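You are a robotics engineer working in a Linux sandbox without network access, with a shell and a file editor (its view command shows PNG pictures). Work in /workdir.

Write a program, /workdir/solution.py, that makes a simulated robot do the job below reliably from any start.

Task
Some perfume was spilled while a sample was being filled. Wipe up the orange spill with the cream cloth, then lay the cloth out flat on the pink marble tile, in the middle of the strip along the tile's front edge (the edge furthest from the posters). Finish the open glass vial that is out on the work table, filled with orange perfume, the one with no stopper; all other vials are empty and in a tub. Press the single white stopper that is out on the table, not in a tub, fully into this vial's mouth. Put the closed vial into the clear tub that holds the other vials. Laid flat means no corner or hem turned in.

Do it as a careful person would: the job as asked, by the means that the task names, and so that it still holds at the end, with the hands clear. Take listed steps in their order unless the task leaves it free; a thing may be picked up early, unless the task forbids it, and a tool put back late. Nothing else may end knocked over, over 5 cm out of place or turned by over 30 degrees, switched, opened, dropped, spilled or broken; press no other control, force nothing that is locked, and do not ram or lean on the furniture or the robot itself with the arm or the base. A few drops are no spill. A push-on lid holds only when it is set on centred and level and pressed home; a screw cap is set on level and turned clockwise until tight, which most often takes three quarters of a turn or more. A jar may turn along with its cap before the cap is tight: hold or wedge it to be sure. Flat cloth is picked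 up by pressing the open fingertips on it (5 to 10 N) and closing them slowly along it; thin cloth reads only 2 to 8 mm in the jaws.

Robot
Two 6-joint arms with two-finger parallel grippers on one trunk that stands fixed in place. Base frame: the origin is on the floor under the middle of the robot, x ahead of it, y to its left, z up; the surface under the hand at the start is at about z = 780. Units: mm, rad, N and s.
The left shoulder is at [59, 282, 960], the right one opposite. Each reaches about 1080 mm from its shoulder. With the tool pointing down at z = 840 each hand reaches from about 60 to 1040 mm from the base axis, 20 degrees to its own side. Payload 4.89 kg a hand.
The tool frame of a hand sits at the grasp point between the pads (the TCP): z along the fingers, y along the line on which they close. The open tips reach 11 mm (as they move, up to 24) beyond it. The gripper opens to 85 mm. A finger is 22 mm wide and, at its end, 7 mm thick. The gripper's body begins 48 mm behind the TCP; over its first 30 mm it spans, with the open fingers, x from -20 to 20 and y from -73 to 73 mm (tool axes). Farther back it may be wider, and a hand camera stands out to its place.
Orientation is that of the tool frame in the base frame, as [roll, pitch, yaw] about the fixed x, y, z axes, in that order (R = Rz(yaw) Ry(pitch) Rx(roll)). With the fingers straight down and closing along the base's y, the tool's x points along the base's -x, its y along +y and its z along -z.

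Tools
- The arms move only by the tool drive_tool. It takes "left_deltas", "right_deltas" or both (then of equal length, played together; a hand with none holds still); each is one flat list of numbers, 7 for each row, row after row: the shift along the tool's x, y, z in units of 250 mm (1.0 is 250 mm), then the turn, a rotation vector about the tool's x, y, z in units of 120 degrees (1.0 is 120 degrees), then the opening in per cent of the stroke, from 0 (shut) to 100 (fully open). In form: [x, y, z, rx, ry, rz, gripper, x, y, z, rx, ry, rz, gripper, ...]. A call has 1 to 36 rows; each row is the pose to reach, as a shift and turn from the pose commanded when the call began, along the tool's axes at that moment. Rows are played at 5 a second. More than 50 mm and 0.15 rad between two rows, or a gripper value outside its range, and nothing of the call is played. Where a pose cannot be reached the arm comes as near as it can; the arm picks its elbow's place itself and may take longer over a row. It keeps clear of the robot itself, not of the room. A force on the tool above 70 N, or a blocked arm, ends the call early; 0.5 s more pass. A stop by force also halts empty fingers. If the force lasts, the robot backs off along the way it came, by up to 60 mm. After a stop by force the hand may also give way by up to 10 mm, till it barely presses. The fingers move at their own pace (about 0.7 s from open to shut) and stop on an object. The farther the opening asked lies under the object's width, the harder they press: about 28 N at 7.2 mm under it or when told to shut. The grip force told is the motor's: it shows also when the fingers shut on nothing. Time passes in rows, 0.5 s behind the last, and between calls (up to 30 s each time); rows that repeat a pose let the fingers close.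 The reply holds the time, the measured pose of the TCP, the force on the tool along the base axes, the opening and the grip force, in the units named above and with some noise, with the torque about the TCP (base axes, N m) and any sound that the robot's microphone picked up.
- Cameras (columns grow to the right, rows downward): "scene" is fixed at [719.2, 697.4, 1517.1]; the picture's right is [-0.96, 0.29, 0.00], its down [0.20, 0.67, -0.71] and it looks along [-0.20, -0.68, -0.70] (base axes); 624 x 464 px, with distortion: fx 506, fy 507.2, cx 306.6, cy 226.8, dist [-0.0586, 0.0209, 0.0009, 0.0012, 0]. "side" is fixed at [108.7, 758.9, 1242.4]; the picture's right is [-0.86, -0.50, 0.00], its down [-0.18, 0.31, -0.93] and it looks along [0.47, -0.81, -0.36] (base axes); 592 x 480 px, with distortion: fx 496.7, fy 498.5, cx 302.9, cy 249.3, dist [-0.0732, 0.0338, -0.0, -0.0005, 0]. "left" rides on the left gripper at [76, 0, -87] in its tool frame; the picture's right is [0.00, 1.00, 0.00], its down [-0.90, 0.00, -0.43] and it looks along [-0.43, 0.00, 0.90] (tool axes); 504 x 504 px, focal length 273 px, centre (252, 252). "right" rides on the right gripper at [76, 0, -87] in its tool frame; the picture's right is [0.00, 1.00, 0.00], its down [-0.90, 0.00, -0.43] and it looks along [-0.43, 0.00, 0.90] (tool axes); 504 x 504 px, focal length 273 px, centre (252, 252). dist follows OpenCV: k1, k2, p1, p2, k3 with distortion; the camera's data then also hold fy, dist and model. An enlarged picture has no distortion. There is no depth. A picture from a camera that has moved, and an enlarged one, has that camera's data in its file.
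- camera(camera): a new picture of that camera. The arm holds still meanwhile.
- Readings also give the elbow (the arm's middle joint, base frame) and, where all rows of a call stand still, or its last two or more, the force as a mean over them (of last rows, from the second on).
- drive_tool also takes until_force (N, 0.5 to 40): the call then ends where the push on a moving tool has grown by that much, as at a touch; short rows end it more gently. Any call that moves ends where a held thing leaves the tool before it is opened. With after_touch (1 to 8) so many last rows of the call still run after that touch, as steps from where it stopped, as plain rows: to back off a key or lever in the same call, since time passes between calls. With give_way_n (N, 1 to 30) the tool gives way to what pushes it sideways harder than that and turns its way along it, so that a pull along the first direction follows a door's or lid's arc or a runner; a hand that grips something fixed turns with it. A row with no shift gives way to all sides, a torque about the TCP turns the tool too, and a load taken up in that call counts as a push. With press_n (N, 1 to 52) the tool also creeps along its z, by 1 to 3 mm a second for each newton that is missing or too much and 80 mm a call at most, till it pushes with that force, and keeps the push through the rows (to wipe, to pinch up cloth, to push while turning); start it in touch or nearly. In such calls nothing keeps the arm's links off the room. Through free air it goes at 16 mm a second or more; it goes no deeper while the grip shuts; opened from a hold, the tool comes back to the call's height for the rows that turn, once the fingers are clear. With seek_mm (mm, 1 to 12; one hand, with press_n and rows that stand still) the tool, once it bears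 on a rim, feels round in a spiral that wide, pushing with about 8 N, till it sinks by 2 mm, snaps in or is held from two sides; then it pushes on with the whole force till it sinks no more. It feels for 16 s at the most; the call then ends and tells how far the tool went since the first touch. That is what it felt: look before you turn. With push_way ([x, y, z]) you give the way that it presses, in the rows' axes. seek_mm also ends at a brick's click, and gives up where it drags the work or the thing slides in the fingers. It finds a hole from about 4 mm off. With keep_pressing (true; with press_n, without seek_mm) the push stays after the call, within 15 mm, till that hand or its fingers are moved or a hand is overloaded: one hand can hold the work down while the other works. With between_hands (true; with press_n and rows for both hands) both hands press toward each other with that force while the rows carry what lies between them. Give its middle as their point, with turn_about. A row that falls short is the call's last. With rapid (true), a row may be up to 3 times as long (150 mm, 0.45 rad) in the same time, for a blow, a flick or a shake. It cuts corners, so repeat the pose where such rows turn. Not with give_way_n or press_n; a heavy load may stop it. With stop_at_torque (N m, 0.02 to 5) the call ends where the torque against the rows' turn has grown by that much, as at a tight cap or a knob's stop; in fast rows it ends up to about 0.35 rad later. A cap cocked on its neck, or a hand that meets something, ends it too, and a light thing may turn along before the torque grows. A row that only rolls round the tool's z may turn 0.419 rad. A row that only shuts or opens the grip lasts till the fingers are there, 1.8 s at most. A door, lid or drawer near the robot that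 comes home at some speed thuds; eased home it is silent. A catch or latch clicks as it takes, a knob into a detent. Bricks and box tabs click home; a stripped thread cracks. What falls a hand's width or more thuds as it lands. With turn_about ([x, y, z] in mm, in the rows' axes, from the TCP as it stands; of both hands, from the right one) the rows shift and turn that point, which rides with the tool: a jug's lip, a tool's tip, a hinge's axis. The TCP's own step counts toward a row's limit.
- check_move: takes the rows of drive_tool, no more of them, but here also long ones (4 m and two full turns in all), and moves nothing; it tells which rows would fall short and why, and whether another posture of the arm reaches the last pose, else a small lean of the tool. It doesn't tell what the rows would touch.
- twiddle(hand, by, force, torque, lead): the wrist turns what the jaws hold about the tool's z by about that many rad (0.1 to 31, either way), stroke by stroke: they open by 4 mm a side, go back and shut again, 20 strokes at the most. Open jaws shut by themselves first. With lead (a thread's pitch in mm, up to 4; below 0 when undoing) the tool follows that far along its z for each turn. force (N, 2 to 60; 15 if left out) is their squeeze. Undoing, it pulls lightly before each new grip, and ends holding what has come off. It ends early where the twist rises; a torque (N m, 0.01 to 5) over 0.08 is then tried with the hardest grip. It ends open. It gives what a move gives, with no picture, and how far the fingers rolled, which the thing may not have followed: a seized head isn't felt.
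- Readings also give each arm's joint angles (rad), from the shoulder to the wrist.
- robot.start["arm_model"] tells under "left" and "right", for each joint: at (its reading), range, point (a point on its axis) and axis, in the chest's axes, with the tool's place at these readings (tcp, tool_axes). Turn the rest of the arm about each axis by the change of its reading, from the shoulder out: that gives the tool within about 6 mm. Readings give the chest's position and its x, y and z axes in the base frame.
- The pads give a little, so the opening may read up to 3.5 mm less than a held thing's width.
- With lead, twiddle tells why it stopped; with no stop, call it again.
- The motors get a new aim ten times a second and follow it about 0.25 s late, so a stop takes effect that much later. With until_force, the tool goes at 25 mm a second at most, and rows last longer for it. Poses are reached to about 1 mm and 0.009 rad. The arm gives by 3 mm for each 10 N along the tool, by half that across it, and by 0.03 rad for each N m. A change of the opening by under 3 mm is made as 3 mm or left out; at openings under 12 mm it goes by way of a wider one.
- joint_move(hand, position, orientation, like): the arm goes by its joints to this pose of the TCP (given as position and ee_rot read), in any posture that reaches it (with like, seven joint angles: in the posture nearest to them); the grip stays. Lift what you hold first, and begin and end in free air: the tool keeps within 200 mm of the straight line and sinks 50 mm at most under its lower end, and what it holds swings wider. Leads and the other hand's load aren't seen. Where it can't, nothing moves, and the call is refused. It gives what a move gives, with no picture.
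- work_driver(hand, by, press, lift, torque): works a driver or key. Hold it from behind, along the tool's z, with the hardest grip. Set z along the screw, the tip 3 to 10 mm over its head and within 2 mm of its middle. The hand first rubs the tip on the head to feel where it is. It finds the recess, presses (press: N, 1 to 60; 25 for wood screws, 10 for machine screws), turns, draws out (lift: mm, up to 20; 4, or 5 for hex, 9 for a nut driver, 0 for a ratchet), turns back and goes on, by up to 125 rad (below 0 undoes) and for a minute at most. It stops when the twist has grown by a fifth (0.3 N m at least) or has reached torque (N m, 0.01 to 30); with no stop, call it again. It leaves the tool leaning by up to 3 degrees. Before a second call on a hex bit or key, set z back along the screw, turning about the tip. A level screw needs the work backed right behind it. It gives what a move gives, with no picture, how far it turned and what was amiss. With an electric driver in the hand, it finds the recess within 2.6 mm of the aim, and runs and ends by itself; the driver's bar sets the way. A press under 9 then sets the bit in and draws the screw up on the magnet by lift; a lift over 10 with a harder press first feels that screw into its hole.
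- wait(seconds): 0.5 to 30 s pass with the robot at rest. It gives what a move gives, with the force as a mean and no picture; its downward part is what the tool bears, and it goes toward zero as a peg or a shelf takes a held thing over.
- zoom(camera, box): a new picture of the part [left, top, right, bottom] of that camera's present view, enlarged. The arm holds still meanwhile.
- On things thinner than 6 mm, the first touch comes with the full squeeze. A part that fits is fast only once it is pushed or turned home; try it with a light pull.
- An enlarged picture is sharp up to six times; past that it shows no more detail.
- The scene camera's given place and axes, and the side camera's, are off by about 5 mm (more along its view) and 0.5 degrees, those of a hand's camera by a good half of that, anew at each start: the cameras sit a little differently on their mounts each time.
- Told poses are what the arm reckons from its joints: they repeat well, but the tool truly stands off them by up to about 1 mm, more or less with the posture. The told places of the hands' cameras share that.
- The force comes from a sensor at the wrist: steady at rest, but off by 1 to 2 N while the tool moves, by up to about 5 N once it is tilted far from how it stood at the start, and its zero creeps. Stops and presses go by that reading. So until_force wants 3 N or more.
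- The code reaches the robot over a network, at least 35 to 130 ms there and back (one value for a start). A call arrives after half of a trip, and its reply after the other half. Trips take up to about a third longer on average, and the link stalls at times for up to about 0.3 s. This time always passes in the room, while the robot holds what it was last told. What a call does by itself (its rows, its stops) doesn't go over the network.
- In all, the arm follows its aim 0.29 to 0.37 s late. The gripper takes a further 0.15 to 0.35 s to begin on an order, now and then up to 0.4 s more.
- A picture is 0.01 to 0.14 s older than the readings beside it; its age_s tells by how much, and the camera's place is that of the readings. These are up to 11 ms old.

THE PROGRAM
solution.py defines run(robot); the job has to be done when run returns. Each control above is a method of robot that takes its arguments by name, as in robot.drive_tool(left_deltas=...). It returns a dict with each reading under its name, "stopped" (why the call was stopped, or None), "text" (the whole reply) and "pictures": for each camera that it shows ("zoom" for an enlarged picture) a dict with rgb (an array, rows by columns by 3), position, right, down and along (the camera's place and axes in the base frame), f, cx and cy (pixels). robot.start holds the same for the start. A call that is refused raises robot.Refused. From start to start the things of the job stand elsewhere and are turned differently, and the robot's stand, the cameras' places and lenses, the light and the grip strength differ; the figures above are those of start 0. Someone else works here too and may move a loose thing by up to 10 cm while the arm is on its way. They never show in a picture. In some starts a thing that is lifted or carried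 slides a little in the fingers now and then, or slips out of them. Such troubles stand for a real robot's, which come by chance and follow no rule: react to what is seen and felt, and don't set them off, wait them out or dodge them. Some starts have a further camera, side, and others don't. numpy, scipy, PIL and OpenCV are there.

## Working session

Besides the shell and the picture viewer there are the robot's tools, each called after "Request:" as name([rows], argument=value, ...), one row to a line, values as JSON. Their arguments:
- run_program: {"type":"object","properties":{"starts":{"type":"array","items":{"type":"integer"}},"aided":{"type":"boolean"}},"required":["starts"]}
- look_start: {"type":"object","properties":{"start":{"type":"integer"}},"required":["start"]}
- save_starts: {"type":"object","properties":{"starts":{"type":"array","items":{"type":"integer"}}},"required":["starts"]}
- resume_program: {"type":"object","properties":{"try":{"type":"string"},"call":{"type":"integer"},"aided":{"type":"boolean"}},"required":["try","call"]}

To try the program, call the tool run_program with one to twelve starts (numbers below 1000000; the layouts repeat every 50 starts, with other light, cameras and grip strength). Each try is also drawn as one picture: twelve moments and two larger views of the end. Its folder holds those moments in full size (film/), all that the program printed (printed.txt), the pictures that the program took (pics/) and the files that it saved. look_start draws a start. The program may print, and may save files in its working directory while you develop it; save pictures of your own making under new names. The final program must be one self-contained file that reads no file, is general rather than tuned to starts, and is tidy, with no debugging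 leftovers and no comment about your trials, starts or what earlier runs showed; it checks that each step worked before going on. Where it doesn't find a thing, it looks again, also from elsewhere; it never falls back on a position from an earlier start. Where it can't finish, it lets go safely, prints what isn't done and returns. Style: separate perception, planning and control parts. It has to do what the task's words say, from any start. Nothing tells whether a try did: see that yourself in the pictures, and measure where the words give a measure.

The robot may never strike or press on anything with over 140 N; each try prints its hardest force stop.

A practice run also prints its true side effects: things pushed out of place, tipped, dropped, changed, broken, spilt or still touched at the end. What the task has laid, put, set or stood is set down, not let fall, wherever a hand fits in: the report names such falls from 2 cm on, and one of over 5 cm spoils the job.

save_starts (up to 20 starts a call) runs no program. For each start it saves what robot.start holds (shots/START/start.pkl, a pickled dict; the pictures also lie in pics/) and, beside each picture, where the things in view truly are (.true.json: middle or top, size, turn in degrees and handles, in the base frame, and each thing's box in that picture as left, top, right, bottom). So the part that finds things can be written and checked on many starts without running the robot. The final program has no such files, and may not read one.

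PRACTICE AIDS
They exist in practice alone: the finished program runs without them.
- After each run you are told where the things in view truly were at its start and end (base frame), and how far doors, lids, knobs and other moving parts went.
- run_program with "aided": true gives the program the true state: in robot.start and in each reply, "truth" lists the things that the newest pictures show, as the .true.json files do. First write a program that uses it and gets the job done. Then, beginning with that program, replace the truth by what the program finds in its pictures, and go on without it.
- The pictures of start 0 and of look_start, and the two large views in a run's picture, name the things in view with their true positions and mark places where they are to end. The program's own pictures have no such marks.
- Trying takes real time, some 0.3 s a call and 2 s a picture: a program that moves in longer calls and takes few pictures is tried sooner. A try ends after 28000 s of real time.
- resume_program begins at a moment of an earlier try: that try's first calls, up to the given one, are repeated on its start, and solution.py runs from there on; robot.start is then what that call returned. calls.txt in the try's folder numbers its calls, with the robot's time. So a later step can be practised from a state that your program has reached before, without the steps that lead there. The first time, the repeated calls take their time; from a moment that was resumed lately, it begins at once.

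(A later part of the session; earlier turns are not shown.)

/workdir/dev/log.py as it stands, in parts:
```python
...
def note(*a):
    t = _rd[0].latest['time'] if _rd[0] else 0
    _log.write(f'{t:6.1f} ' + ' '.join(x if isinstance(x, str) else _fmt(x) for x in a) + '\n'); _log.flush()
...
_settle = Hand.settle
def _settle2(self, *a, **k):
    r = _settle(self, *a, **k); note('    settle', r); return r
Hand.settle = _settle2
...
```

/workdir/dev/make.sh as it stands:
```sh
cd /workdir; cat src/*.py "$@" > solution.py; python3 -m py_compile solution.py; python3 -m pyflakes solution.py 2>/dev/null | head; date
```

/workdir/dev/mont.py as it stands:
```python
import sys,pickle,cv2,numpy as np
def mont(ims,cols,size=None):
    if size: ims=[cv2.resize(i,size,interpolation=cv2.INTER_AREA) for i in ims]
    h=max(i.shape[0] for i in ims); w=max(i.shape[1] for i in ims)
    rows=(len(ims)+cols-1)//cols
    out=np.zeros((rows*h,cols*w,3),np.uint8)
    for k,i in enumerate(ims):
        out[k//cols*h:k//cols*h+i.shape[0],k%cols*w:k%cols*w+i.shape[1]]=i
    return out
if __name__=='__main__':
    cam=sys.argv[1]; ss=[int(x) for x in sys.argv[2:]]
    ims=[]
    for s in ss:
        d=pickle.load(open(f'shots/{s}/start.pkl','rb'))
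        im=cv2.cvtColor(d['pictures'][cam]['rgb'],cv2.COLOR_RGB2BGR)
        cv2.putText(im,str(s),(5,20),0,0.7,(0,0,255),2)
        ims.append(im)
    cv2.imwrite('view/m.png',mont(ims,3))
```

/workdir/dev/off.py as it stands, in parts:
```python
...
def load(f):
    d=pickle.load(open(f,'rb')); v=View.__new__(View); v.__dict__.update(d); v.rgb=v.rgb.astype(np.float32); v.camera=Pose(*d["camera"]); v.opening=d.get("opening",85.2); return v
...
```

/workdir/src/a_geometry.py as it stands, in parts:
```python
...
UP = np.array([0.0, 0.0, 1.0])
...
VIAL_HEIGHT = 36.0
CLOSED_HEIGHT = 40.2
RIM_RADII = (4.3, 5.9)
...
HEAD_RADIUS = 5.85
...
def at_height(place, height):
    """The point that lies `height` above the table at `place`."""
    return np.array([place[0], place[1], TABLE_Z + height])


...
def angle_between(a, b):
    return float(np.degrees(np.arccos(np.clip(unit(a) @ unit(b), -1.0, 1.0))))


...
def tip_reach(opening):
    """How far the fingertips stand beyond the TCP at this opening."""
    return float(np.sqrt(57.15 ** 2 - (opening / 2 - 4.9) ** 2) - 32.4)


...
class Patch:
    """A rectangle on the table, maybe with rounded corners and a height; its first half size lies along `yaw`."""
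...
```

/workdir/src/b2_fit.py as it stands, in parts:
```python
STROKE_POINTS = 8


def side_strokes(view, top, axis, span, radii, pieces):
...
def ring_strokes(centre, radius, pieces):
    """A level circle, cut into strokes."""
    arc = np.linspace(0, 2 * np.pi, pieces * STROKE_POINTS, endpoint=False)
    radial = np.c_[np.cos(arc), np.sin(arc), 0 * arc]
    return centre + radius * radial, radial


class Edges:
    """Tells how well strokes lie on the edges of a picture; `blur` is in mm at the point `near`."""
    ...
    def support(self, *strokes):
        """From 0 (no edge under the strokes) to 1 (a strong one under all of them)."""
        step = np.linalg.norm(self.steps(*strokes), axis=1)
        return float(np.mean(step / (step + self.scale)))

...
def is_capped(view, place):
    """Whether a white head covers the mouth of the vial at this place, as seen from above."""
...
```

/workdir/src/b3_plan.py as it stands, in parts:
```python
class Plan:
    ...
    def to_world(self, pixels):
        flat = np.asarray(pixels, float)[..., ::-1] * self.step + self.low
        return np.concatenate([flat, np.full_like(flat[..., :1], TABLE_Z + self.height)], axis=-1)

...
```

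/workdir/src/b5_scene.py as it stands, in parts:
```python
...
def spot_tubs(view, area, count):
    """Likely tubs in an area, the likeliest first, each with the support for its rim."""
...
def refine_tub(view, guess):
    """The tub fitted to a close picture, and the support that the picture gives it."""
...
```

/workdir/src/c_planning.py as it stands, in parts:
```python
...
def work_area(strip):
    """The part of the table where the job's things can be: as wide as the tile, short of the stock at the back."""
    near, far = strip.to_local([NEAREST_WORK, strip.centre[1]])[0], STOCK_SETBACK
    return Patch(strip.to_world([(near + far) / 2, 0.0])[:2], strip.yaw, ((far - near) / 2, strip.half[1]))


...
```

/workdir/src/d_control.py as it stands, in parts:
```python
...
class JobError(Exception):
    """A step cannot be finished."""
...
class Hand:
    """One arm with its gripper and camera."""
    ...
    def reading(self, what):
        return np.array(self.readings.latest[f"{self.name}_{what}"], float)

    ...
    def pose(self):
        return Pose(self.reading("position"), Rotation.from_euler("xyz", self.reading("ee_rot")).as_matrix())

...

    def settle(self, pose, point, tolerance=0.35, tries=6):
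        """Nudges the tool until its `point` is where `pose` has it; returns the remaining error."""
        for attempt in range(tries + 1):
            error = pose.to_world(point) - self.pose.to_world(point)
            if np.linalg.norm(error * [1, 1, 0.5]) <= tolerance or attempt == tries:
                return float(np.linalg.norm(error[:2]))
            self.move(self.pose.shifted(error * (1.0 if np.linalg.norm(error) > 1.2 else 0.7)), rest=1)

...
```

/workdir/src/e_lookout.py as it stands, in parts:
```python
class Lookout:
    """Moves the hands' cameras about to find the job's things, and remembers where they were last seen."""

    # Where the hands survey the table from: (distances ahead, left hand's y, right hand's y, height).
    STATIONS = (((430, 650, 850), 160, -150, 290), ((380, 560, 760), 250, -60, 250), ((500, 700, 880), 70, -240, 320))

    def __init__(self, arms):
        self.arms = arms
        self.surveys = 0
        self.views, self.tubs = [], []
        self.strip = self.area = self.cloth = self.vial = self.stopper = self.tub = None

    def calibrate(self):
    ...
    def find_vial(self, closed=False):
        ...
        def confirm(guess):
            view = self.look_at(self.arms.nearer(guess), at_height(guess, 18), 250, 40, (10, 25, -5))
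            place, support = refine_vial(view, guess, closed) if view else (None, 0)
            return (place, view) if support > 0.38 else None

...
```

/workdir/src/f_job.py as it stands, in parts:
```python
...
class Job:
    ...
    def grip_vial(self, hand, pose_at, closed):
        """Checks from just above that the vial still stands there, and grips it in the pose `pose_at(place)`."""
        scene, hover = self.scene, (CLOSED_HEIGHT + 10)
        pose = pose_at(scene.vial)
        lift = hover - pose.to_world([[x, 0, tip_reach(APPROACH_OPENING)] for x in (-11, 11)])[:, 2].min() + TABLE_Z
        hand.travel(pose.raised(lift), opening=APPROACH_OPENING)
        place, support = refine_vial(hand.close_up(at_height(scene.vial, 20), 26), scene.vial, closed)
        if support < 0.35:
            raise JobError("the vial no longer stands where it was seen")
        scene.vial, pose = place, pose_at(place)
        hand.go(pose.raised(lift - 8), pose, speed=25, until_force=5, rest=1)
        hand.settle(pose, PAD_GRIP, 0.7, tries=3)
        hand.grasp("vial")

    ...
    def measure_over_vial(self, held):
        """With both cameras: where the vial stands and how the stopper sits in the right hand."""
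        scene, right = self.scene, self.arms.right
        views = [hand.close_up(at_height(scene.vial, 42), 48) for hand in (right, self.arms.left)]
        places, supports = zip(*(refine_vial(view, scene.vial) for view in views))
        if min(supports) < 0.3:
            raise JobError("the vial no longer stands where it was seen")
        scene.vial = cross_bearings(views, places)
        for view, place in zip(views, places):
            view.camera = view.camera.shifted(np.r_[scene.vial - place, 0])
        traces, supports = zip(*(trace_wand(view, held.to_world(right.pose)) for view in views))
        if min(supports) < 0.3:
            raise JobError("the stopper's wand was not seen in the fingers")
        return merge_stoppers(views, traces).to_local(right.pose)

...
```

```bash
cd /workdir; python3 - <<'E'
import re
def sub(f,a,b,n=1):
    s=open(f).read(); assert a in s,(f,a); open(f,'w').write(s.replace(a,b) if n==0 else s.replace(a,b,n))
sub('src/e_lookout.py','((500, 700, 880), 70, -240, 320)','((500, 680, 830), 90, -240, 290)')
sub('src/e_lookout.py','support > 0.38 else','support > VIAL_SUPPORT else')
sub('src/f_job.py','support < 0.35:\n            raise JobError("the vial no','support < VIAL_SUPPORT:\n            raise JobError("the vial no',0)
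sub('src/f_job.py','''if min(supports) < 0.3:
            raise JobError("the vial no''','''if min(supports) < VIAL_SUPPORT:
            raise JobError("the vial no''')
sub('src/b2_fit.py','STROKE_POINTS = 8\n','STROKE_POINTS = 8\nVIAL_SUPPORT = 0.24\n')
sub('src/d_control.py','''    def settle(self, pose, point, tolerance=0.35, tries=6):
        """Nudges the tool until its `point` is where `pose` has it; returns the remaining error."""
        for attempt in range(tries + 1):
            error = pose.to_world(point) - self.pose.to_world(point)
            if np.linalg.norm(error * [1, 1, 0.5]) <= tolerance or attempt == tries:''','''    def settle(self, pose, point, tolerance=0.35, tries=10):
        """Nudges the tool until its `point` is where `pose` has it; returns the remaining error."""
        for attempt in range(tries + 1):
            error = pose.to_world(point) - self.pose.to_world(point)
            if np.linalg.norm(error * [1, 1, 0.4]) <= tolerance + 0.025 * attempt or attempt == tries:''')
s=open('dev/log.py').read()
s=s.replace('''    r = _settle(self, *a, **k); note('    settle', r); return r''','''    errs = []; mv = self.move
    def m(*b, **c):
        errs.append(a[0].to_world(a[1]) - self.pose.to_world(a[1])); return mv(*b, **c)
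    self.move = m
    try: r = _settle(self, *a, **k)
    finally: del self.move
    note('    settle', r, ' '.join(str(np.round(e, 1)) for e in errs)); return r''')
s+='''
_press = Hand.press
def _press2(self, f, n):
    r = _press(self, f, n); note('    press', f, 'tip', self.pose.to_world([0, 0, tip_reach(self.opening)]), self.reading('force')); return r
Hand.press = _press2
'''
open('dev/log.py','w').write(s)
E
bash dev/make.sh dev/log.py
```

```text
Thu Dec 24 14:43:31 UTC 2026
```

Request:
run_program(starts=[2,9,3,5])

```text
start 2: the program ran to its end; ended at 248 s after 161 calls; force stops 0; side effects: none; picture: runs/015_start2/film.png
truly, at the start (base frame, mm): cleaning cloth middle [804.0, 15.0, 784.0], its own corners [[751.0, 91.0, 785.0], [723.0, -26.0, 783.0], [856.0, -60.0, 784.0], [883.0, 54.0, 786.0]], 98% lying open; pink tile front edge top [680.0, 0.0, 780.0], turned -90.0 degrees; glass vial middle [736.0, 244.0, 798.0], turned 3.0 degrees; vial tub top [859.0, 226.0, 782.0], turned 149.0 degrees; vial stopper middle [560.0, -99.0, 783.0], turned 54.0 degrees; vial stopper middle [831.0, 253.0, 804.0], turned 166.0 degrees; vial stopper middle [800.0, 189.0, 804.0], turned 156.0 degrees; vial stopper middle [820.0, 211.0, 804.0], turned -93.0 degrees; vial stopper middle [845.0, 232.0, 804.0], turned 129.0 degrees; vial stopper middle [840.0, 213.0, 804.0], turned 18.0 degrees; vial stopper middle [829.0, 194.0, 804.0], turned -130.0 degrees; glass vial middle [831.0, 253.0, 800.0], turned 166.0 degrees; vial stopper middle [862.0, 297.0, 804.0], turned 28.0 degrees; glass vial middle [800.0, 189.0, 800.0], turned 156.0 degrees; glass vial middle [820.0, 211.0, 800.0], turned -93.0 degrees; vial stopper middle [848.0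, 194.0, 804.0], turned -19.0 degrees
truly, at the end (base frame, mm): cleaning cloth middle [678.0, 0.0, 782.0], its own corners [[607.0, 62.0, 785.0], [610.0, -60.0, 783.0], [748.0, -60.0, 784.0], [744.0, 60.0, 787.0]], 100% lying open; pink tile front edge top [680.0, 0.0, 780.0], turned -90.0 degrees; glass vial middle [890.0, 251.0, 800.0], turned -33.0 degrees; vial tub top [859.0, 226.0, 782.0], turned 149.0 degrees

start 9: the program ran to its end; ended at 261 s after 182 calls; force stops 0; side effects: none; picture: runs/015_start9/film.png
truly, at the start (base frame, mm): cleaning cloth middle [804.0, -35.0, 784.0], its own corners [[751.0, 41.0, 785.0], [723.0, -76.0, 783.0], [856.0, -110.0, 784.0], [883.0, 4.0, 786.0]], 98% lying open; pink tile front edge top [680.0, -50.0, 780.0], turned -90.0 degrees; glass vial middle [733.0, -137.0, 798.0], turned 134.0 degrees; vial tub top [950.0, 138.0, 782.0], turned 5.0 degrees; vial stopper middle [794.0, -266.0, 789.0], turned -145.0 degrees; vial stopper middle [818.0, -312.0, 789.0], turned -92.0 degrees; vial stopper middle [806.0, -306.0, 788.0], turned -111.0 degrees; vial stopper middle [794.0, -271.0, 794.0], turned -130.0 degrees; vial stopper middle [815.0, -289.0, 798.0], turned -152.0 degrees; vial stopper middle [815.0, -323.0, 785.0], turned -85.0 degrees; vial stopper middle [803.0, -300.0, 785.0], turned -36.0 degrees; vial stopper middle [795.0, -275.0, 788.0], turned -4.0 degrees; vial stopper middle [805.0, -281.0, 787.0], turned -123.0 degrees; cotton bud middle [825.0, -279.0, 802.0], turned -138.0 degrees; vial stopper middle [795.0, -264.0, 785.0], turned -127.0 degrees; vial stopper middle [822.0, -293.0, 797.0], turned -16.0 degrees
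truly, at the end (base frame, mm): cleaning cloth middle [677.0, -50.0, 782.0], its own corners [[606.0, 12.0, 785.0], [609.0, -110.0, 783.0], [746.0, -111.0, 784.0], [744.0, 10.0, 787.0]], 100% lying open; pink tile front edge top [680.0, -50.0, 780.0], turned -90.0 degrees; glass vial middle [941.0, 99.0, 800.0], turned 165.0 degrees; vial tub top [950.0, 138.0, 782.0], turned 5.0 degrees

start 3: the program ran to its end; ended at 153 s after 123 calls; force stops 0; side effects: none; picture: runs/015_start3/film.png
truly, at the start (base frame, mm): cleaning cloth middle [804.0, -35.0, 784.0], its own corners [[751.0, 41.0, 785.0], [723.0, -76.0, 783.0], [856.0, -110.0, 784.0], [883.0, 4.0, 786.0]], 98% lying open; pink tile front edge top [680.0, -50.0, 780.0], turned -90.0 degrees; glass vial middle [774.0, 175.0, 798.0], turned -140.0 degrees; vial tub top [911.0, 110.0, 782.0], turned -88.0 degrees; vial stopper middle [560.0, -149.0, 783.0], turned 54.0 degrees; vial stopper middle [848.0, 121.0, 804.0], turned -172.0 degrees; vial stopper middle [862.0, 145.0, 804.0], turned 114.0 degrees; glass vial middle [862.0, 145.0, 800.0], turned 114.0 degrees; vial stopper middle [889.0, 144.0, 804.0], turned 40.0 degrees; vial stopper middle [869.0, 101.0, 804.0], turned 77.0 degrees; vial stopper middle [850.0, 73.0, 804.0], turned 151.0 degrees; glass vial middle [889.0, 144.0, 800.0], turned 40.0 degrees; vial stopper middle [908.0, 146.0, 804.0], turned -34.0 degrees; glass vial middle [869.0, 101.0, 800.0], turned 77.0 degrees; glass vial middle [850.0, 73.0, 800.0], turned 151.0 degrees; vial stopper middle [898.0, 115.0, 804.0], turned 3.0 degrees
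truly, at the end (base frame, mm): cleaning cloth middle [677.0, -51.0, 782.0], its own corners [[606.0, 11.0, 785.0], [609.0, -111.0, 783.0], [746.0, -112.0, 784.0], [743.0, 9.0, 787.0]], 100% lying open; pink tile front edge top [680.0, -50.0, 780.0], turned -90.0 degrees; glass vial middle [774.0, 175.0, 798.0], turned -140.0 degrees; vial tub top [911.0, 110.0, 782.0], turned -88.0 degrees
Not done: close the vial (there is no room to move the vial to).
Not done: put the vial into the tub (the vial is still open).

start 5: the program ran to its end; ended at 260 s after 197 calls; force stops 0; side effects: none; picture: runs/015_start5/film.png
truly, at the start (base frame, mm): cleaning cloth middle [804.0, -35.0, 784.0], its own corners [[751.0, 41.0, 785.0], [723.0, -76.0, 783.0], [856.0, -110.0, 784.0], [883.0, 4.0, 786.0]], 98% lying open; pink tile front edge top [680.0, -50.0, 780.0], turned -90.0 degrees; glass vial middle [514.0, 165.0, 798.0], turned -4.0 degrees; vial tub top [755.0, 142.0, 782.0], turned 114.0 degrees; vial stopper middle [686.0, 145.0, 804.0], turned 121.0 degrees; vial stopper middle [560.0, -149.0, 783.0], turned 54.0 degrees; vial stopper middle [715.0, 152.0, 804.0], turned -128.0 degrees; vial stopper middle [712.0, 132.0, 804.0], turned -165.0 degrees; glass vial middle [686.0, 145.0, 800.0], turned 121.0 degrees; vial stopper middle [794.0, -271.0, 794.0], turned -130.0 degrees; vial stopper middle [794.0, -266.0, 789.0], turned -145.0 degrees; vial stopper middle [747.0, 181.0, 804.0], turned 131.0 degrees; vial stopper middle [703.0, 107.0, 804.0], turned 158.0 degrees; vial stopper middle [732.0, 143.0, 804.0], turned -17.0 degrees; vial stopper middle [795.0, -264.0, 785.0], turned -127.0 degrees; vial stopper middle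 [795.0, -275.0, 788.0], turned -4.0 degrees
truly, at the end (base frame, mm): cleaning cloth middle [804.0, -35.0, 784.0], its own corners [[751.0, 41.0, 785.0], [723.0, -76.0, 783.0], [856.0, -110.0, 784.0], [883.0, 4.0, 786.0]], 98% lying open; pink tile front edge top [680.0, -50.0, 780.0], turned -90.0 degrees; glass vial middle [795.0, 145.0, 800.0], turned -59.0 degrees; vial tub top [755.0, 142.0, 782.0], turned 114.0 degrees
Not done: wipe up the spill (a tub stands in the cloth's way).
Not done: lay the cloth flat on the tile (a tub stands in the cloth's way).
```

View /workdir/runs/015_start2/film.png

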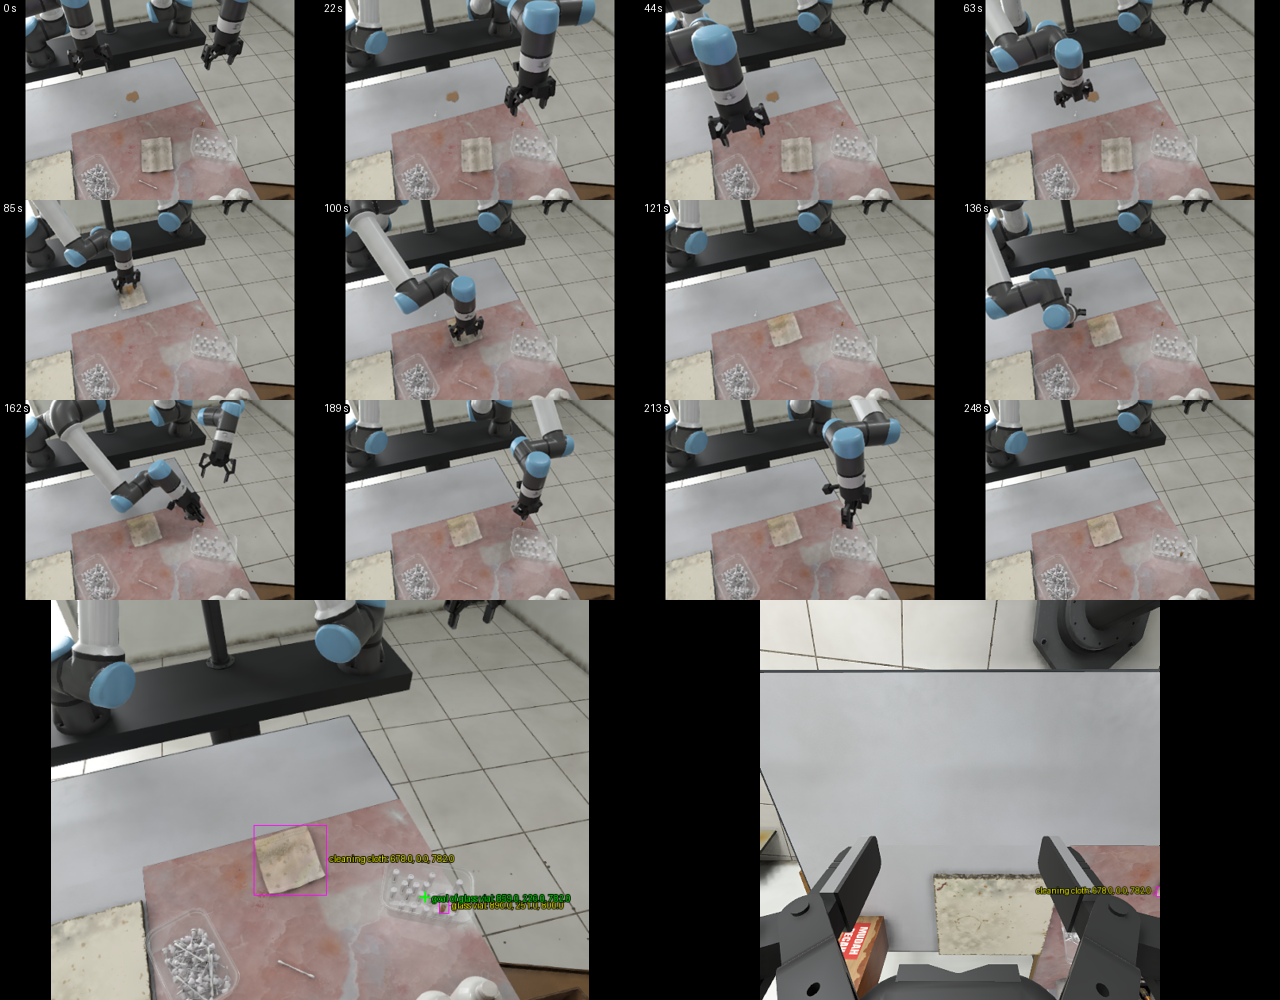

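```bash
cd /workdir; sed -n '/close_vial/,$p' runs/015_start2/log.txt | grep -v 'trace_wand\|spot_' | cut -c1-250; grep -n '!!' runs/015_start{9,3,5}/log.txt | cut -c1-200
```

```text
 108.6 > close_vial
 108.6 > set_stopper
 116.8     refine_vial (V23) -> ([736.42 243.76] 0.44)
 116.8 > stance_for_stopper
 116.8 < stance_for_stopper ([3] T([624.65 328.55 936.43]))
 116.8 > take_stopper
 124.5     refine_lying_stopper (V24) -> (S([ 576.96 -105.29  786.48],[-0.94  0.29 -0.15]) 0.61)
 124.5 > grip_stopper
 128.6     refine_lying_stopper (V25) -> (S([ 577.39 -105.33  786.48],[-0.94  0.29 -0.15]) 0.57)
 130.2     settle 0.33 
 132.1     * stopped in row 5 (right hand): touch  right [ 584.6 -107.1  805.1] [-0.6 -0.8  2. ] w 28.50
 134.8     grasp stopper 10.60 13.70 T([ 584.5 -107.5  805.5])
 134.8 < grip_stopper S([-6.89 -0.1  19.22],[ 0.64 -0.    0.76])
 134.8 < take_stopper S([-6.89 -0.1  19.22],[ 0.64 -0.    0.76])
 144.0 > measure_over_vial
 144.0     refine_vial (V26) -> ([736.92 242.4 ] 0.50)
 144.0     refine_vial (V27) -> ([735.9  243.37] 0.51)
 144.0     merge_stoppers () -> S([735.92 244.81 864.92],[-0.02 -0.   -1.  ])
 144.0 < measure_over_vial S([-6.39 -0.02 20.51],[0.66 0.01 0.75])
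 145.5 > measure_over_vial
 145.5     refine_vial (V28) -> ([737.02 242.88] 0.50)
 145.5     refine_vial (V29) -> ([735.95 243.37] 0.50)
 145.5     merge_stoppers () -> S([736.78 242.59 865.7 ],[ 0.  0. -1.])
 145.5 < measure_over_vial S([-6.36  0.   20.31],[0.66 0.01 0.75])
 159.4     settle 0.85 [-0.3  0.3  0.1] [-0.3  0.3  0.2] [-0.3  0.3  0.2] [ 0.3 -0.7  0.2] [ 0.3 -0.7  0.1] [-0.4  0.6  0. ] [-0.4  0.6  0. ] [ 0.3 -0.7 -0.2] [ 0.2 -0.7 -0.2] [-0.4  0.6 -0.2]
 169.2 > press_stopper
 179.2     refine_vial (V30) -> ([736.18 243.46] 0.33)
 182.0     refine_vial (V31) -> ([736.05 243.79] 0.32)
 189.9     settle 0.31 [0.6 0.3 0.1] [0.6 0.3 0. ] [-0.7 -0.5 -0.2] [-0.5  0.5  0.1]
 193.2     * stopped in row 14 (left hand): touch  left [735.7 243.8 845.3] [0.  0.2 1.1] w 0.00
 195.1     press 10 tip [736.5  244.01 819.86] [-0.5  0.1 10.6]
 197.0     * None heard: snap left [737.  243.2 843.1] [-1.4  0.4 19.7] w 0.00
 197.0     press 18 tip [737.18 243.33 818.56] [-1.4  0.4 19.7]
 198.5     press 18 tip [736.88 243.63 818.56] [ 0.  -0.1 17.8]
 201.2     * stopped in row 5 (left hand): touch  left [736.3 244.  844. ] [ 0.8 -0.3  2.9] w 0.00
 202.6 > stow_vial
 206.1     refine_tub (V32) -> (P(859.1,225.8,148.6) 0.94)
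 209.0     refine_tub (V33) -> (P(859.0,225.6,148.7) 0.95)
 213.1     refine_tub (V34) -> (P(858.6,225.8,148.7) 0.93)
 213.1     find_heads () -> [18]
 216.3     refine_vial (V35) -> ([737.77 243.85] 0.42)
 216.3 > choose_spot
 216.3 < choose_spot (3.94 [-13. -38.] [3] 0)
 216.3 > grip_vial
 220.6     refine_vial (V36) -> ([737.58 243.96] 0.38)
 222.8     settle 0.32 
 226.0     grasp vial 12.20 16.10 T([737.7 244.1 831.1])
 230.4     refine_tub (V37) -> (P(858.8,225.6,148.7) 0.74)
 231.9     settle 0.27 
 234.1     settle 0.38 
 237.2     * stopped in row 12 (left hand): touch  left [889.7 251.3 832.5] [ 0.  -0.2  0.9] w 12.20
 248.0 end, cpu 18.33
runs/015_start3/log.txt:38: 118.3 !! move_vial there is no room to move the vial to
runs/015_start3/log.txt:45: 123.2 !! move_vial there is no room to move the vial to
runs/015_start3/log.txt:52: 128.2 !! move_vial there is no room to move the vial to
runs/015_start3/log.txt:59: 133.2 !! move_vial there is no room to move the vial to
runs/015_start3/log.txt:66: 138.2 !! move_vial there is no room to move the vial to
runs/015_start3/log.txt:68: 140.0 !! stow_vial the vial is still open
runs/015_start3/log.txt:70: 141.7 !! stow_vial the vial is still open
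runs/015_start3/log.txt:72: 143.4 !! stow_vial the vial is still open
runs/015_start3/log.txt:74: 145.2 !! stow_vial the vial is still open
runs/015_start3/log.txt:76: 146.9 !! stow_vial the vial is still open
runs/015_start5/log.txt:19:  71.6 !! clear_way a tub stands in the cloth's way
runs/015_start5/log.txt:23:  76.6 !! clear_way a tub stands in the cloth's way
runs/015_start5/log.txt:27:  80.3 !! clear_way a tub stands in the cloth's way
runs/015_start5/log.txt:31:  84.1 !! clear_way a tub stands in the cloth's way
runs/015_start5/log.txt:35:  87.9 !! clear_way a tub stands in the cloth's way
runs/015_start5/log.txt:39:  91.7 !! clear_way a tub stands in the cloth's way
runs/015_start5/log.txt:43:  95.4 !! clear_way a tub stands in the cloth's way
runs/015_start5/log.txt:47:  99.2 !! clear_way a tub stands in the cloth's way
runs/015_start5/log.txt:51: 102.9 !! clear_way a tub stands in the cloth's way
runs/015_start5/log.txt:55: 106.8 !! clear_way a tub stands in the cloth's way
```

```bash
cd /workdir; sed -n 1,19p runs/015_start5/log.txt | cut -c1-200; echo; sed -n 1,38p runs/015_start3/log.txt | cut -c1-200
```

```text
   0.0 > look_round
  16.8 > survey
  37.1     find_strip () -> P(679.7,-50.2,0.0)
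  37.1     spot_tubs (V7) -> ((P(750.0,142.5,112.0) 0.30) (P(480.0,172.5,92.0) 0.25))
  37.1     spot_tubs (V8) -> ((P(756.0,142.5,112.0) 0.65) (P(510.0,-49.5,88.0) 0.25))
  37.1     spot_tubs (V9) -> ((P(754.0,140.5,116.0) 0.39) (P(788.0,-43.5,164.0) 0.32))
  37.1     spot_tubs (V10) -> ((P(298.0,-295.5,88.0) 0.22) (P(752.0,-13.5,172.0) 0.20))
  37.1     spot_tubs (V11) -> ((P(784.0,-11.5,168.0) 0.37) (P(850.0,-273.5,104.0) 0.35))
  37.1     spot_tubs (V12) -> ((P(850.0,-273.5,104.0) 0.71) (P(774.0,-35.5,76.0) 0.28))
  53.3     refine_vial (V13) -> ([514.32 164.66] 0.44)
  53.3     spot_lying_stoppers () -> ((S([ 576.83 -155.28  786.48],[-0.93  0.34 -0.15]) 3.64) (S([ 883.95 -130.08  786.48],[ 0.66  0.73 -0.15]) 1.79) (S([917.55 -91.68 786.48],[ 0.66  0.73 -0.15]) 1.4
  64.2     spot_lying_stoppers () -> ((S([ 577.63 -155.36  786.48],[-0.93  0.34 -0.15]) 3.33))
  64.2     refine_lying_stopper (V14) -> (S([ 577.53 -154.4   786.48],[-0.94  0.3  -0.15]) 0.61)
  64.2 > wipe
  68.5     trace_cloth (V15) -> (P(805.9,-35.1,74.9) 0.74 1.54)
  68.5     find_puddles () -> ([1249])
  71.6     find_puddles () -> ([2964])
  71.6 > clear_way
  71.6 !! clear_way a tub stands in the cloth's way

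   0.0 > look_round
  15.6 > survey
  34.8     find_strip () -> P(679.4,-50.9,0.1)
  34.8     spot_tubs (V7) -> ((P(647.3,176.1,92.0) 0.38) (P(375.3,172.1,92.0) 0.26))
  34.8     spot_tubs (V8) -> ((P(909.3,110.1,92.0) 0.77) (P(535.3,146.1,0.0) 0.30))
  34.8     spot_tubs (V9) -> ((P(909.3,108.1,92.0) 0.89) (P(789.3,-43.9,168.0) 0.33))
  34.8     spot_tubs (V10) -> ((P(297.3,-297.9,88.0) 0.22) (P(501.3,-115.9,8.0) 0.21))
  34.8     spot_tubs (V11) -> ((P(849.3,-273.9,104.0) 0.35) (P(783.3,-17.9,164.0) 0.31))
  34.8     spot_tubs (V12) -> ((P(851.3,-273.9,104.0) 0.71) (P(911.3,108.1,96.0) 0.48))
  51.2     refine_vial (V13) -> ([773.35 174.82] 0.45)
  51.2     spot_lying_stoppers () -> ((S([ 577.37 -156.42  786.48],[-0.93  0.34 -0.15]) 3.19) (S([ 884.49 -131.22  786.48],[ 0.66  0.73 -0.15]) 2.12) (S([933.42 -80.21 786.48],[-0.71 -0.69 -0.15]) 1.4
  62.3     spot_lying_stoppers () -> ((S([ 576.97 -155.9   786.48],[-0.93  0.34 -0.15]) 3.07))
  62.3     refine_lying_stopper (V14) -> (S([ 577.38 -155.04  786.48],[-0.94  0.3  -0.15]) 0.58)
  62.3 > wipe
  66.5     trace_cloth (V15) -> (P(806.3,-36.0,74.9) 0.73 1.43)
  66.5     find_puddles () -> ([1247])
  69.5     find_puddles () -> ([2974])
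  69.5 > clear_way
  69.5 > draw_cloth
  73.0     trace_cloth (V17) -> (P(806.5,-34.6,76.1) 0.58 -0.50)
  76.3     * stopped in row 6 (right hand): touch  right [766.7 -32.7 801.3] [-0.1  0.8  0.8] w 60.50
  77.5     press 8 tip [766.74 -32.54 781.66] [-2.4  0.3  9.1]
  88.2     trace_cloth (V18) -> (P(478.5,-54.1,90.1) 0.55 1.56)
  88.2 > draw_cloth
  90.9     trace_cloth (V19) -> (P(478.5,-54.0,89.8) 0.41 -0.00)
  94.1     * stopped in row 6 (right hand): touch  right [518.5 -53.4 801.1] [-0.4  0.6  1.4] w 60.50
  95.4     press 8 tip [518.59 -53.21 781.66] [-1.6 -0.2  7.3]
 103.6     trace_cloth (V20) -> (P(678.5,-51.7,90.1) 0.64 0.96)
 106.0     find_puddles () -> ()
 106.0 > lay_cloth
 108.4     trace_cloth (V22) -> (P(678.4,-51.6,90.2) 0.65 1.03)
 108.4 > close_vial
 108.4 > set_stopper
 116.7     refine_vial (V23) -> ([773.71 174.7 ] 0.45)
 116.7 > stance_for_stopper
 116.7 > move_vial
 118.3     refine_vial (V24) -> ([773.54 174.9 ] 0.45)
 118.3 !! move_vial there is no room to move the vial to
```

```bash
cd /workdir; cat > dev/t1.py <<'E'
exec(open('/workdir/dev/off.py').read())
import re
for d in sys.argv[1:]:
    log=open(d+'/log.txt').read()
    m=re.search(r'find_strip \(\) -> P\(([-\d.]+),([-\d.]+),([-\d.]+)\)',log); sx,sy,sa=map(float,m.groups())
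    area=work_area(Patch(np.array([sx,sy]),sa,(70,300)))
    ids=[int(x) for x in re.findall(r'spot_tubs \(V(\d+)\)',log)]
    for k in range(0,len(ids),6):
        views=[load(f'{d}/v{i:03d}.pkl') for i in ids[k:k+6]]
        t0=time.time()
        S=[(t,s,v) for v in views for t,s in spot_tubs(v,area,2)]
        res=[]
        for t,s,v in sorted(S,key=lambda x:-x[1]):
            if s>0.27:
                f,r=refine_tub(v,t); res.append(f'({f.centre[0]-sx:.0f},{f.centre[1]-sy:.0f}) {s:.2f}/{r:.2f}')
        print(d[5:],' '.join(res),f'{time.time()-t0:.0f}s')
E
python3 dev/t1.py runs/013_* runs/014_* runs/015_start[35]
```

```text
014_start2 (180,226) 0.87/0.77 (171,-223) 0.68/0.45 (170,-226) 0.47/0.59 (180,226) 0.38/0.68 (109,-1) 0.35/0.22 (124,27) 0.32/0.20 (-145,189) 0.29/0.21 (-378,270) 0.28/0.22 (103,27) 0.27/0.42 9s
014_start2 (181,226) 0.86/0.76 (171,-222) 0.67/0.43 (171,-225) 0.47/0.61 (180,226) 0.40/0.68 (-378,270) 0.28/0.20 (-28,154) 0.28/0.21 9s
014_start2 (180,226) 0.70/0.73 (172,-226) 0.35/0.39 (180,226) 0.31/0.68 (-34,30) 0.29/0.29 (-66,205) 0.28/0.37 (-31,-17) 0.27/0.19 9s
014_start9 (269,188) 0.72/0.65 (270,188) 0.69/0.69 (171,-223) 0.63/0.38 (170,-225) 0.35/0.55 (270,187) 0.33/0.63 (109,6) 0.32/0.24 (102,33) 0.29/0.40 (-144,196) 0.27/0.21 9s
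014_start9 (268,189) 0.70/0.64 (270,187) 0.66/0.67 (172,-223) 0.64/0.40 (170,-225) 0.35/0.55 (270,187) 0.34/0.66 (-15,-8) 0.29/0.24 (-378,306) 0.29/0.19 (-30,226) 0.27/0.30 9s
014_start9 (269,187) 0.31/0.75 (-209,236) 0.28/0.29 (-28,-10) 0.27/0.20 8s
015_start3 (230,160) 0.90/0.74 (231,161) 0.75/0.68 (172,-222) 0.68/0.47 (233,160) 0.45/0.72 (-30,227) 0.37/0.30 (172,-226) 0.35/0.59 (107,7) 0.33/0.29 (103,33) 0.32/0.38 (-145,197) 0.30/0.24 9s
015_start5 (171,-222) 0.71/0.50 (75,192) 0.67/0.70 (75,192) 0.38/0.68 (103,34) 0.38/0.39 (172,-224) 0.35/0.62 (108,7) 0.33/0.30 (74,192) 0.30/0.58 (107,-35) 0.28/0.17 9s
```

```bash
cd /workdir; cat > dev/t2.py <<'E'
exec(open('/workdir/dev/off.py').read())
import re
for d in sys.argv[1:]:
    log=open(d+'/log.txt').read(); res=[]
    for m in re.finditer(r'refine_vial \(V(\d+)\) -> \(\[\s*([-\d.]+)\s+([-\d.]+)\s*\] ([-\d.]+)\)',log):
        v=load(f'{d}/v{int(m[1]):03d}.pkl'); p=np.array([float(m[2]),float(m[3])])
        capped='press_stopper' in log[:m.start()]
        el=angle_between(v.camera.origin-at_height(p,36),UP)
        e=Edges(v,at_height(p,36),0.2)
        a=e.support(ring_strokes(at_height(p,CLOSED_HEIGHT),HEAD_RADIUS,10)); b=e.support(*[ring_strokes(at_height(p,VIAL_HEIGHT),r,8) for r in RIM_RADII])
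        res.append(f"{'C' if capped else 'o'}{el:.0f}:{is_capped(v,p):.2f}({a:.2f},{b:.2f})")
    print(d[5:],' '.join(res[:12]))
E
python3 dev/t2.py runs/013_* runs/014_* runs/015_*; cat dev/make.sh
```

```text
013_start1 o26:0.60(0.31,0.71) o26:0.62(0.30,0.71) o32:0.61(0.27,0.70) o26:0.64(0.28,0.66) o26:0.63(0.29,0.66) o26:0.63(0.30,0.67) o26:0.64(0.29,0.66) o26:0.63(0.30,0.67) o26:0.62(0.31,0.69)
013_start6 o26:0.61(0.33,0.67) o26:0.62(0.31,0.66) o31:0.65(0.33,0.67) o26:0.73(0.24,0.59) o26:0.73(0.27,0.63) o26:0.74(0.25,0.62) o26:0.73(0.25,0.62) o26:0.73(0.25,0.61) o26:0.73(0.25,0.61)
014_start2 o26:0.56(0.34,0.71) o26:0.56(0.35,0.72) o60:0.76(0.17,0.48) o60:0.67(0.14,0.62) o60:0.76(0.16,0.46) o60:0.66(0.13,0.62) C26:0.99(0.29,0.32) C25:0.98(0.32,0.34) C26:0.98(0.67,0.32) C26:0.98(0.32,0.35) C26:0.98(0.31,0.33) C26:0.97(0.65,0.27)
014_start9 o27:0.64(0.36,0.66) o26:0.63(0.36,0.65) o60:0.72(0.14,0.48) o59:0.60(0.13,0.63) o62:0.73(0.14,0.45) o59:0.61(0.15,0.63) C26:0.99(0.66,0.23) C26:0.99(0.66,0.23) C26:0.99(0.64,0.25) C25:0.93(0.04,0.03) C26:0.99(0.66,0.23) C26:0.99(0.61,0.24)
015_start2 o26:0.55(0.33,0.71) o26:0.56(0.36,0.73) o59:0.39(0.16,0.52) o60:0.83(0.12,0.51) o60:0.38(0.25,0.53) o60:0.82(0.10,0.48) C26:0.97(0.31,0.32) C29:0.81(0.26,0.34) C26:0.97(0.66,0.30) C32:0.89(0.40,0.24)
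015_start3 o25:0.55(0.31,0.73) o25:0.56(0.32,0.73) o25:0.55(0.31,0.72) o25:0.55(0.32,0.73) o25:0.55(0.31,0.71) o25:0.55(0.31,0.72) o25:0.55(0.31,0.71) o25:0.56(0.31,0.72) o25:0.55(0.31,0.71) o25:0.55(0.31,0.72) o25:0.55(0.31,0.72)
015_start5 o27:0.65(0.24,0.61) o26:0.64(0.26,0.62) o59:0.92(0.09,0.39) o60:0.93(0.12,0.42) o61:0.93(0.13,0.40) o60:0.94(0.10,0.42) C26:0.99(0.69,0.31) C29:0.83(0.28,0.32) C27:0.98(0.67,0.30) C32:0.95(0.37,0.31)
015_start9 o26:0.63(0.35,0.66) o26:0.63(0.37,0.64) o60:0.72(0.15,0.45) o59:0.61(0.14,0.63) o62:0.72(0.15,0.44) o59:0.62(0.14,0.64) C26:0.99(0.68,0.21) C29:0.84(0.23,0.30) C26:0.99(0.62,0.28) C41:0.97(0.50,0.22)
cd /workdir; cat src/*.py "$@" > solution.py; python3 -m py_compile solution.py; python3 -m pyflakes solution.py 2>/dev/null | head; date
```

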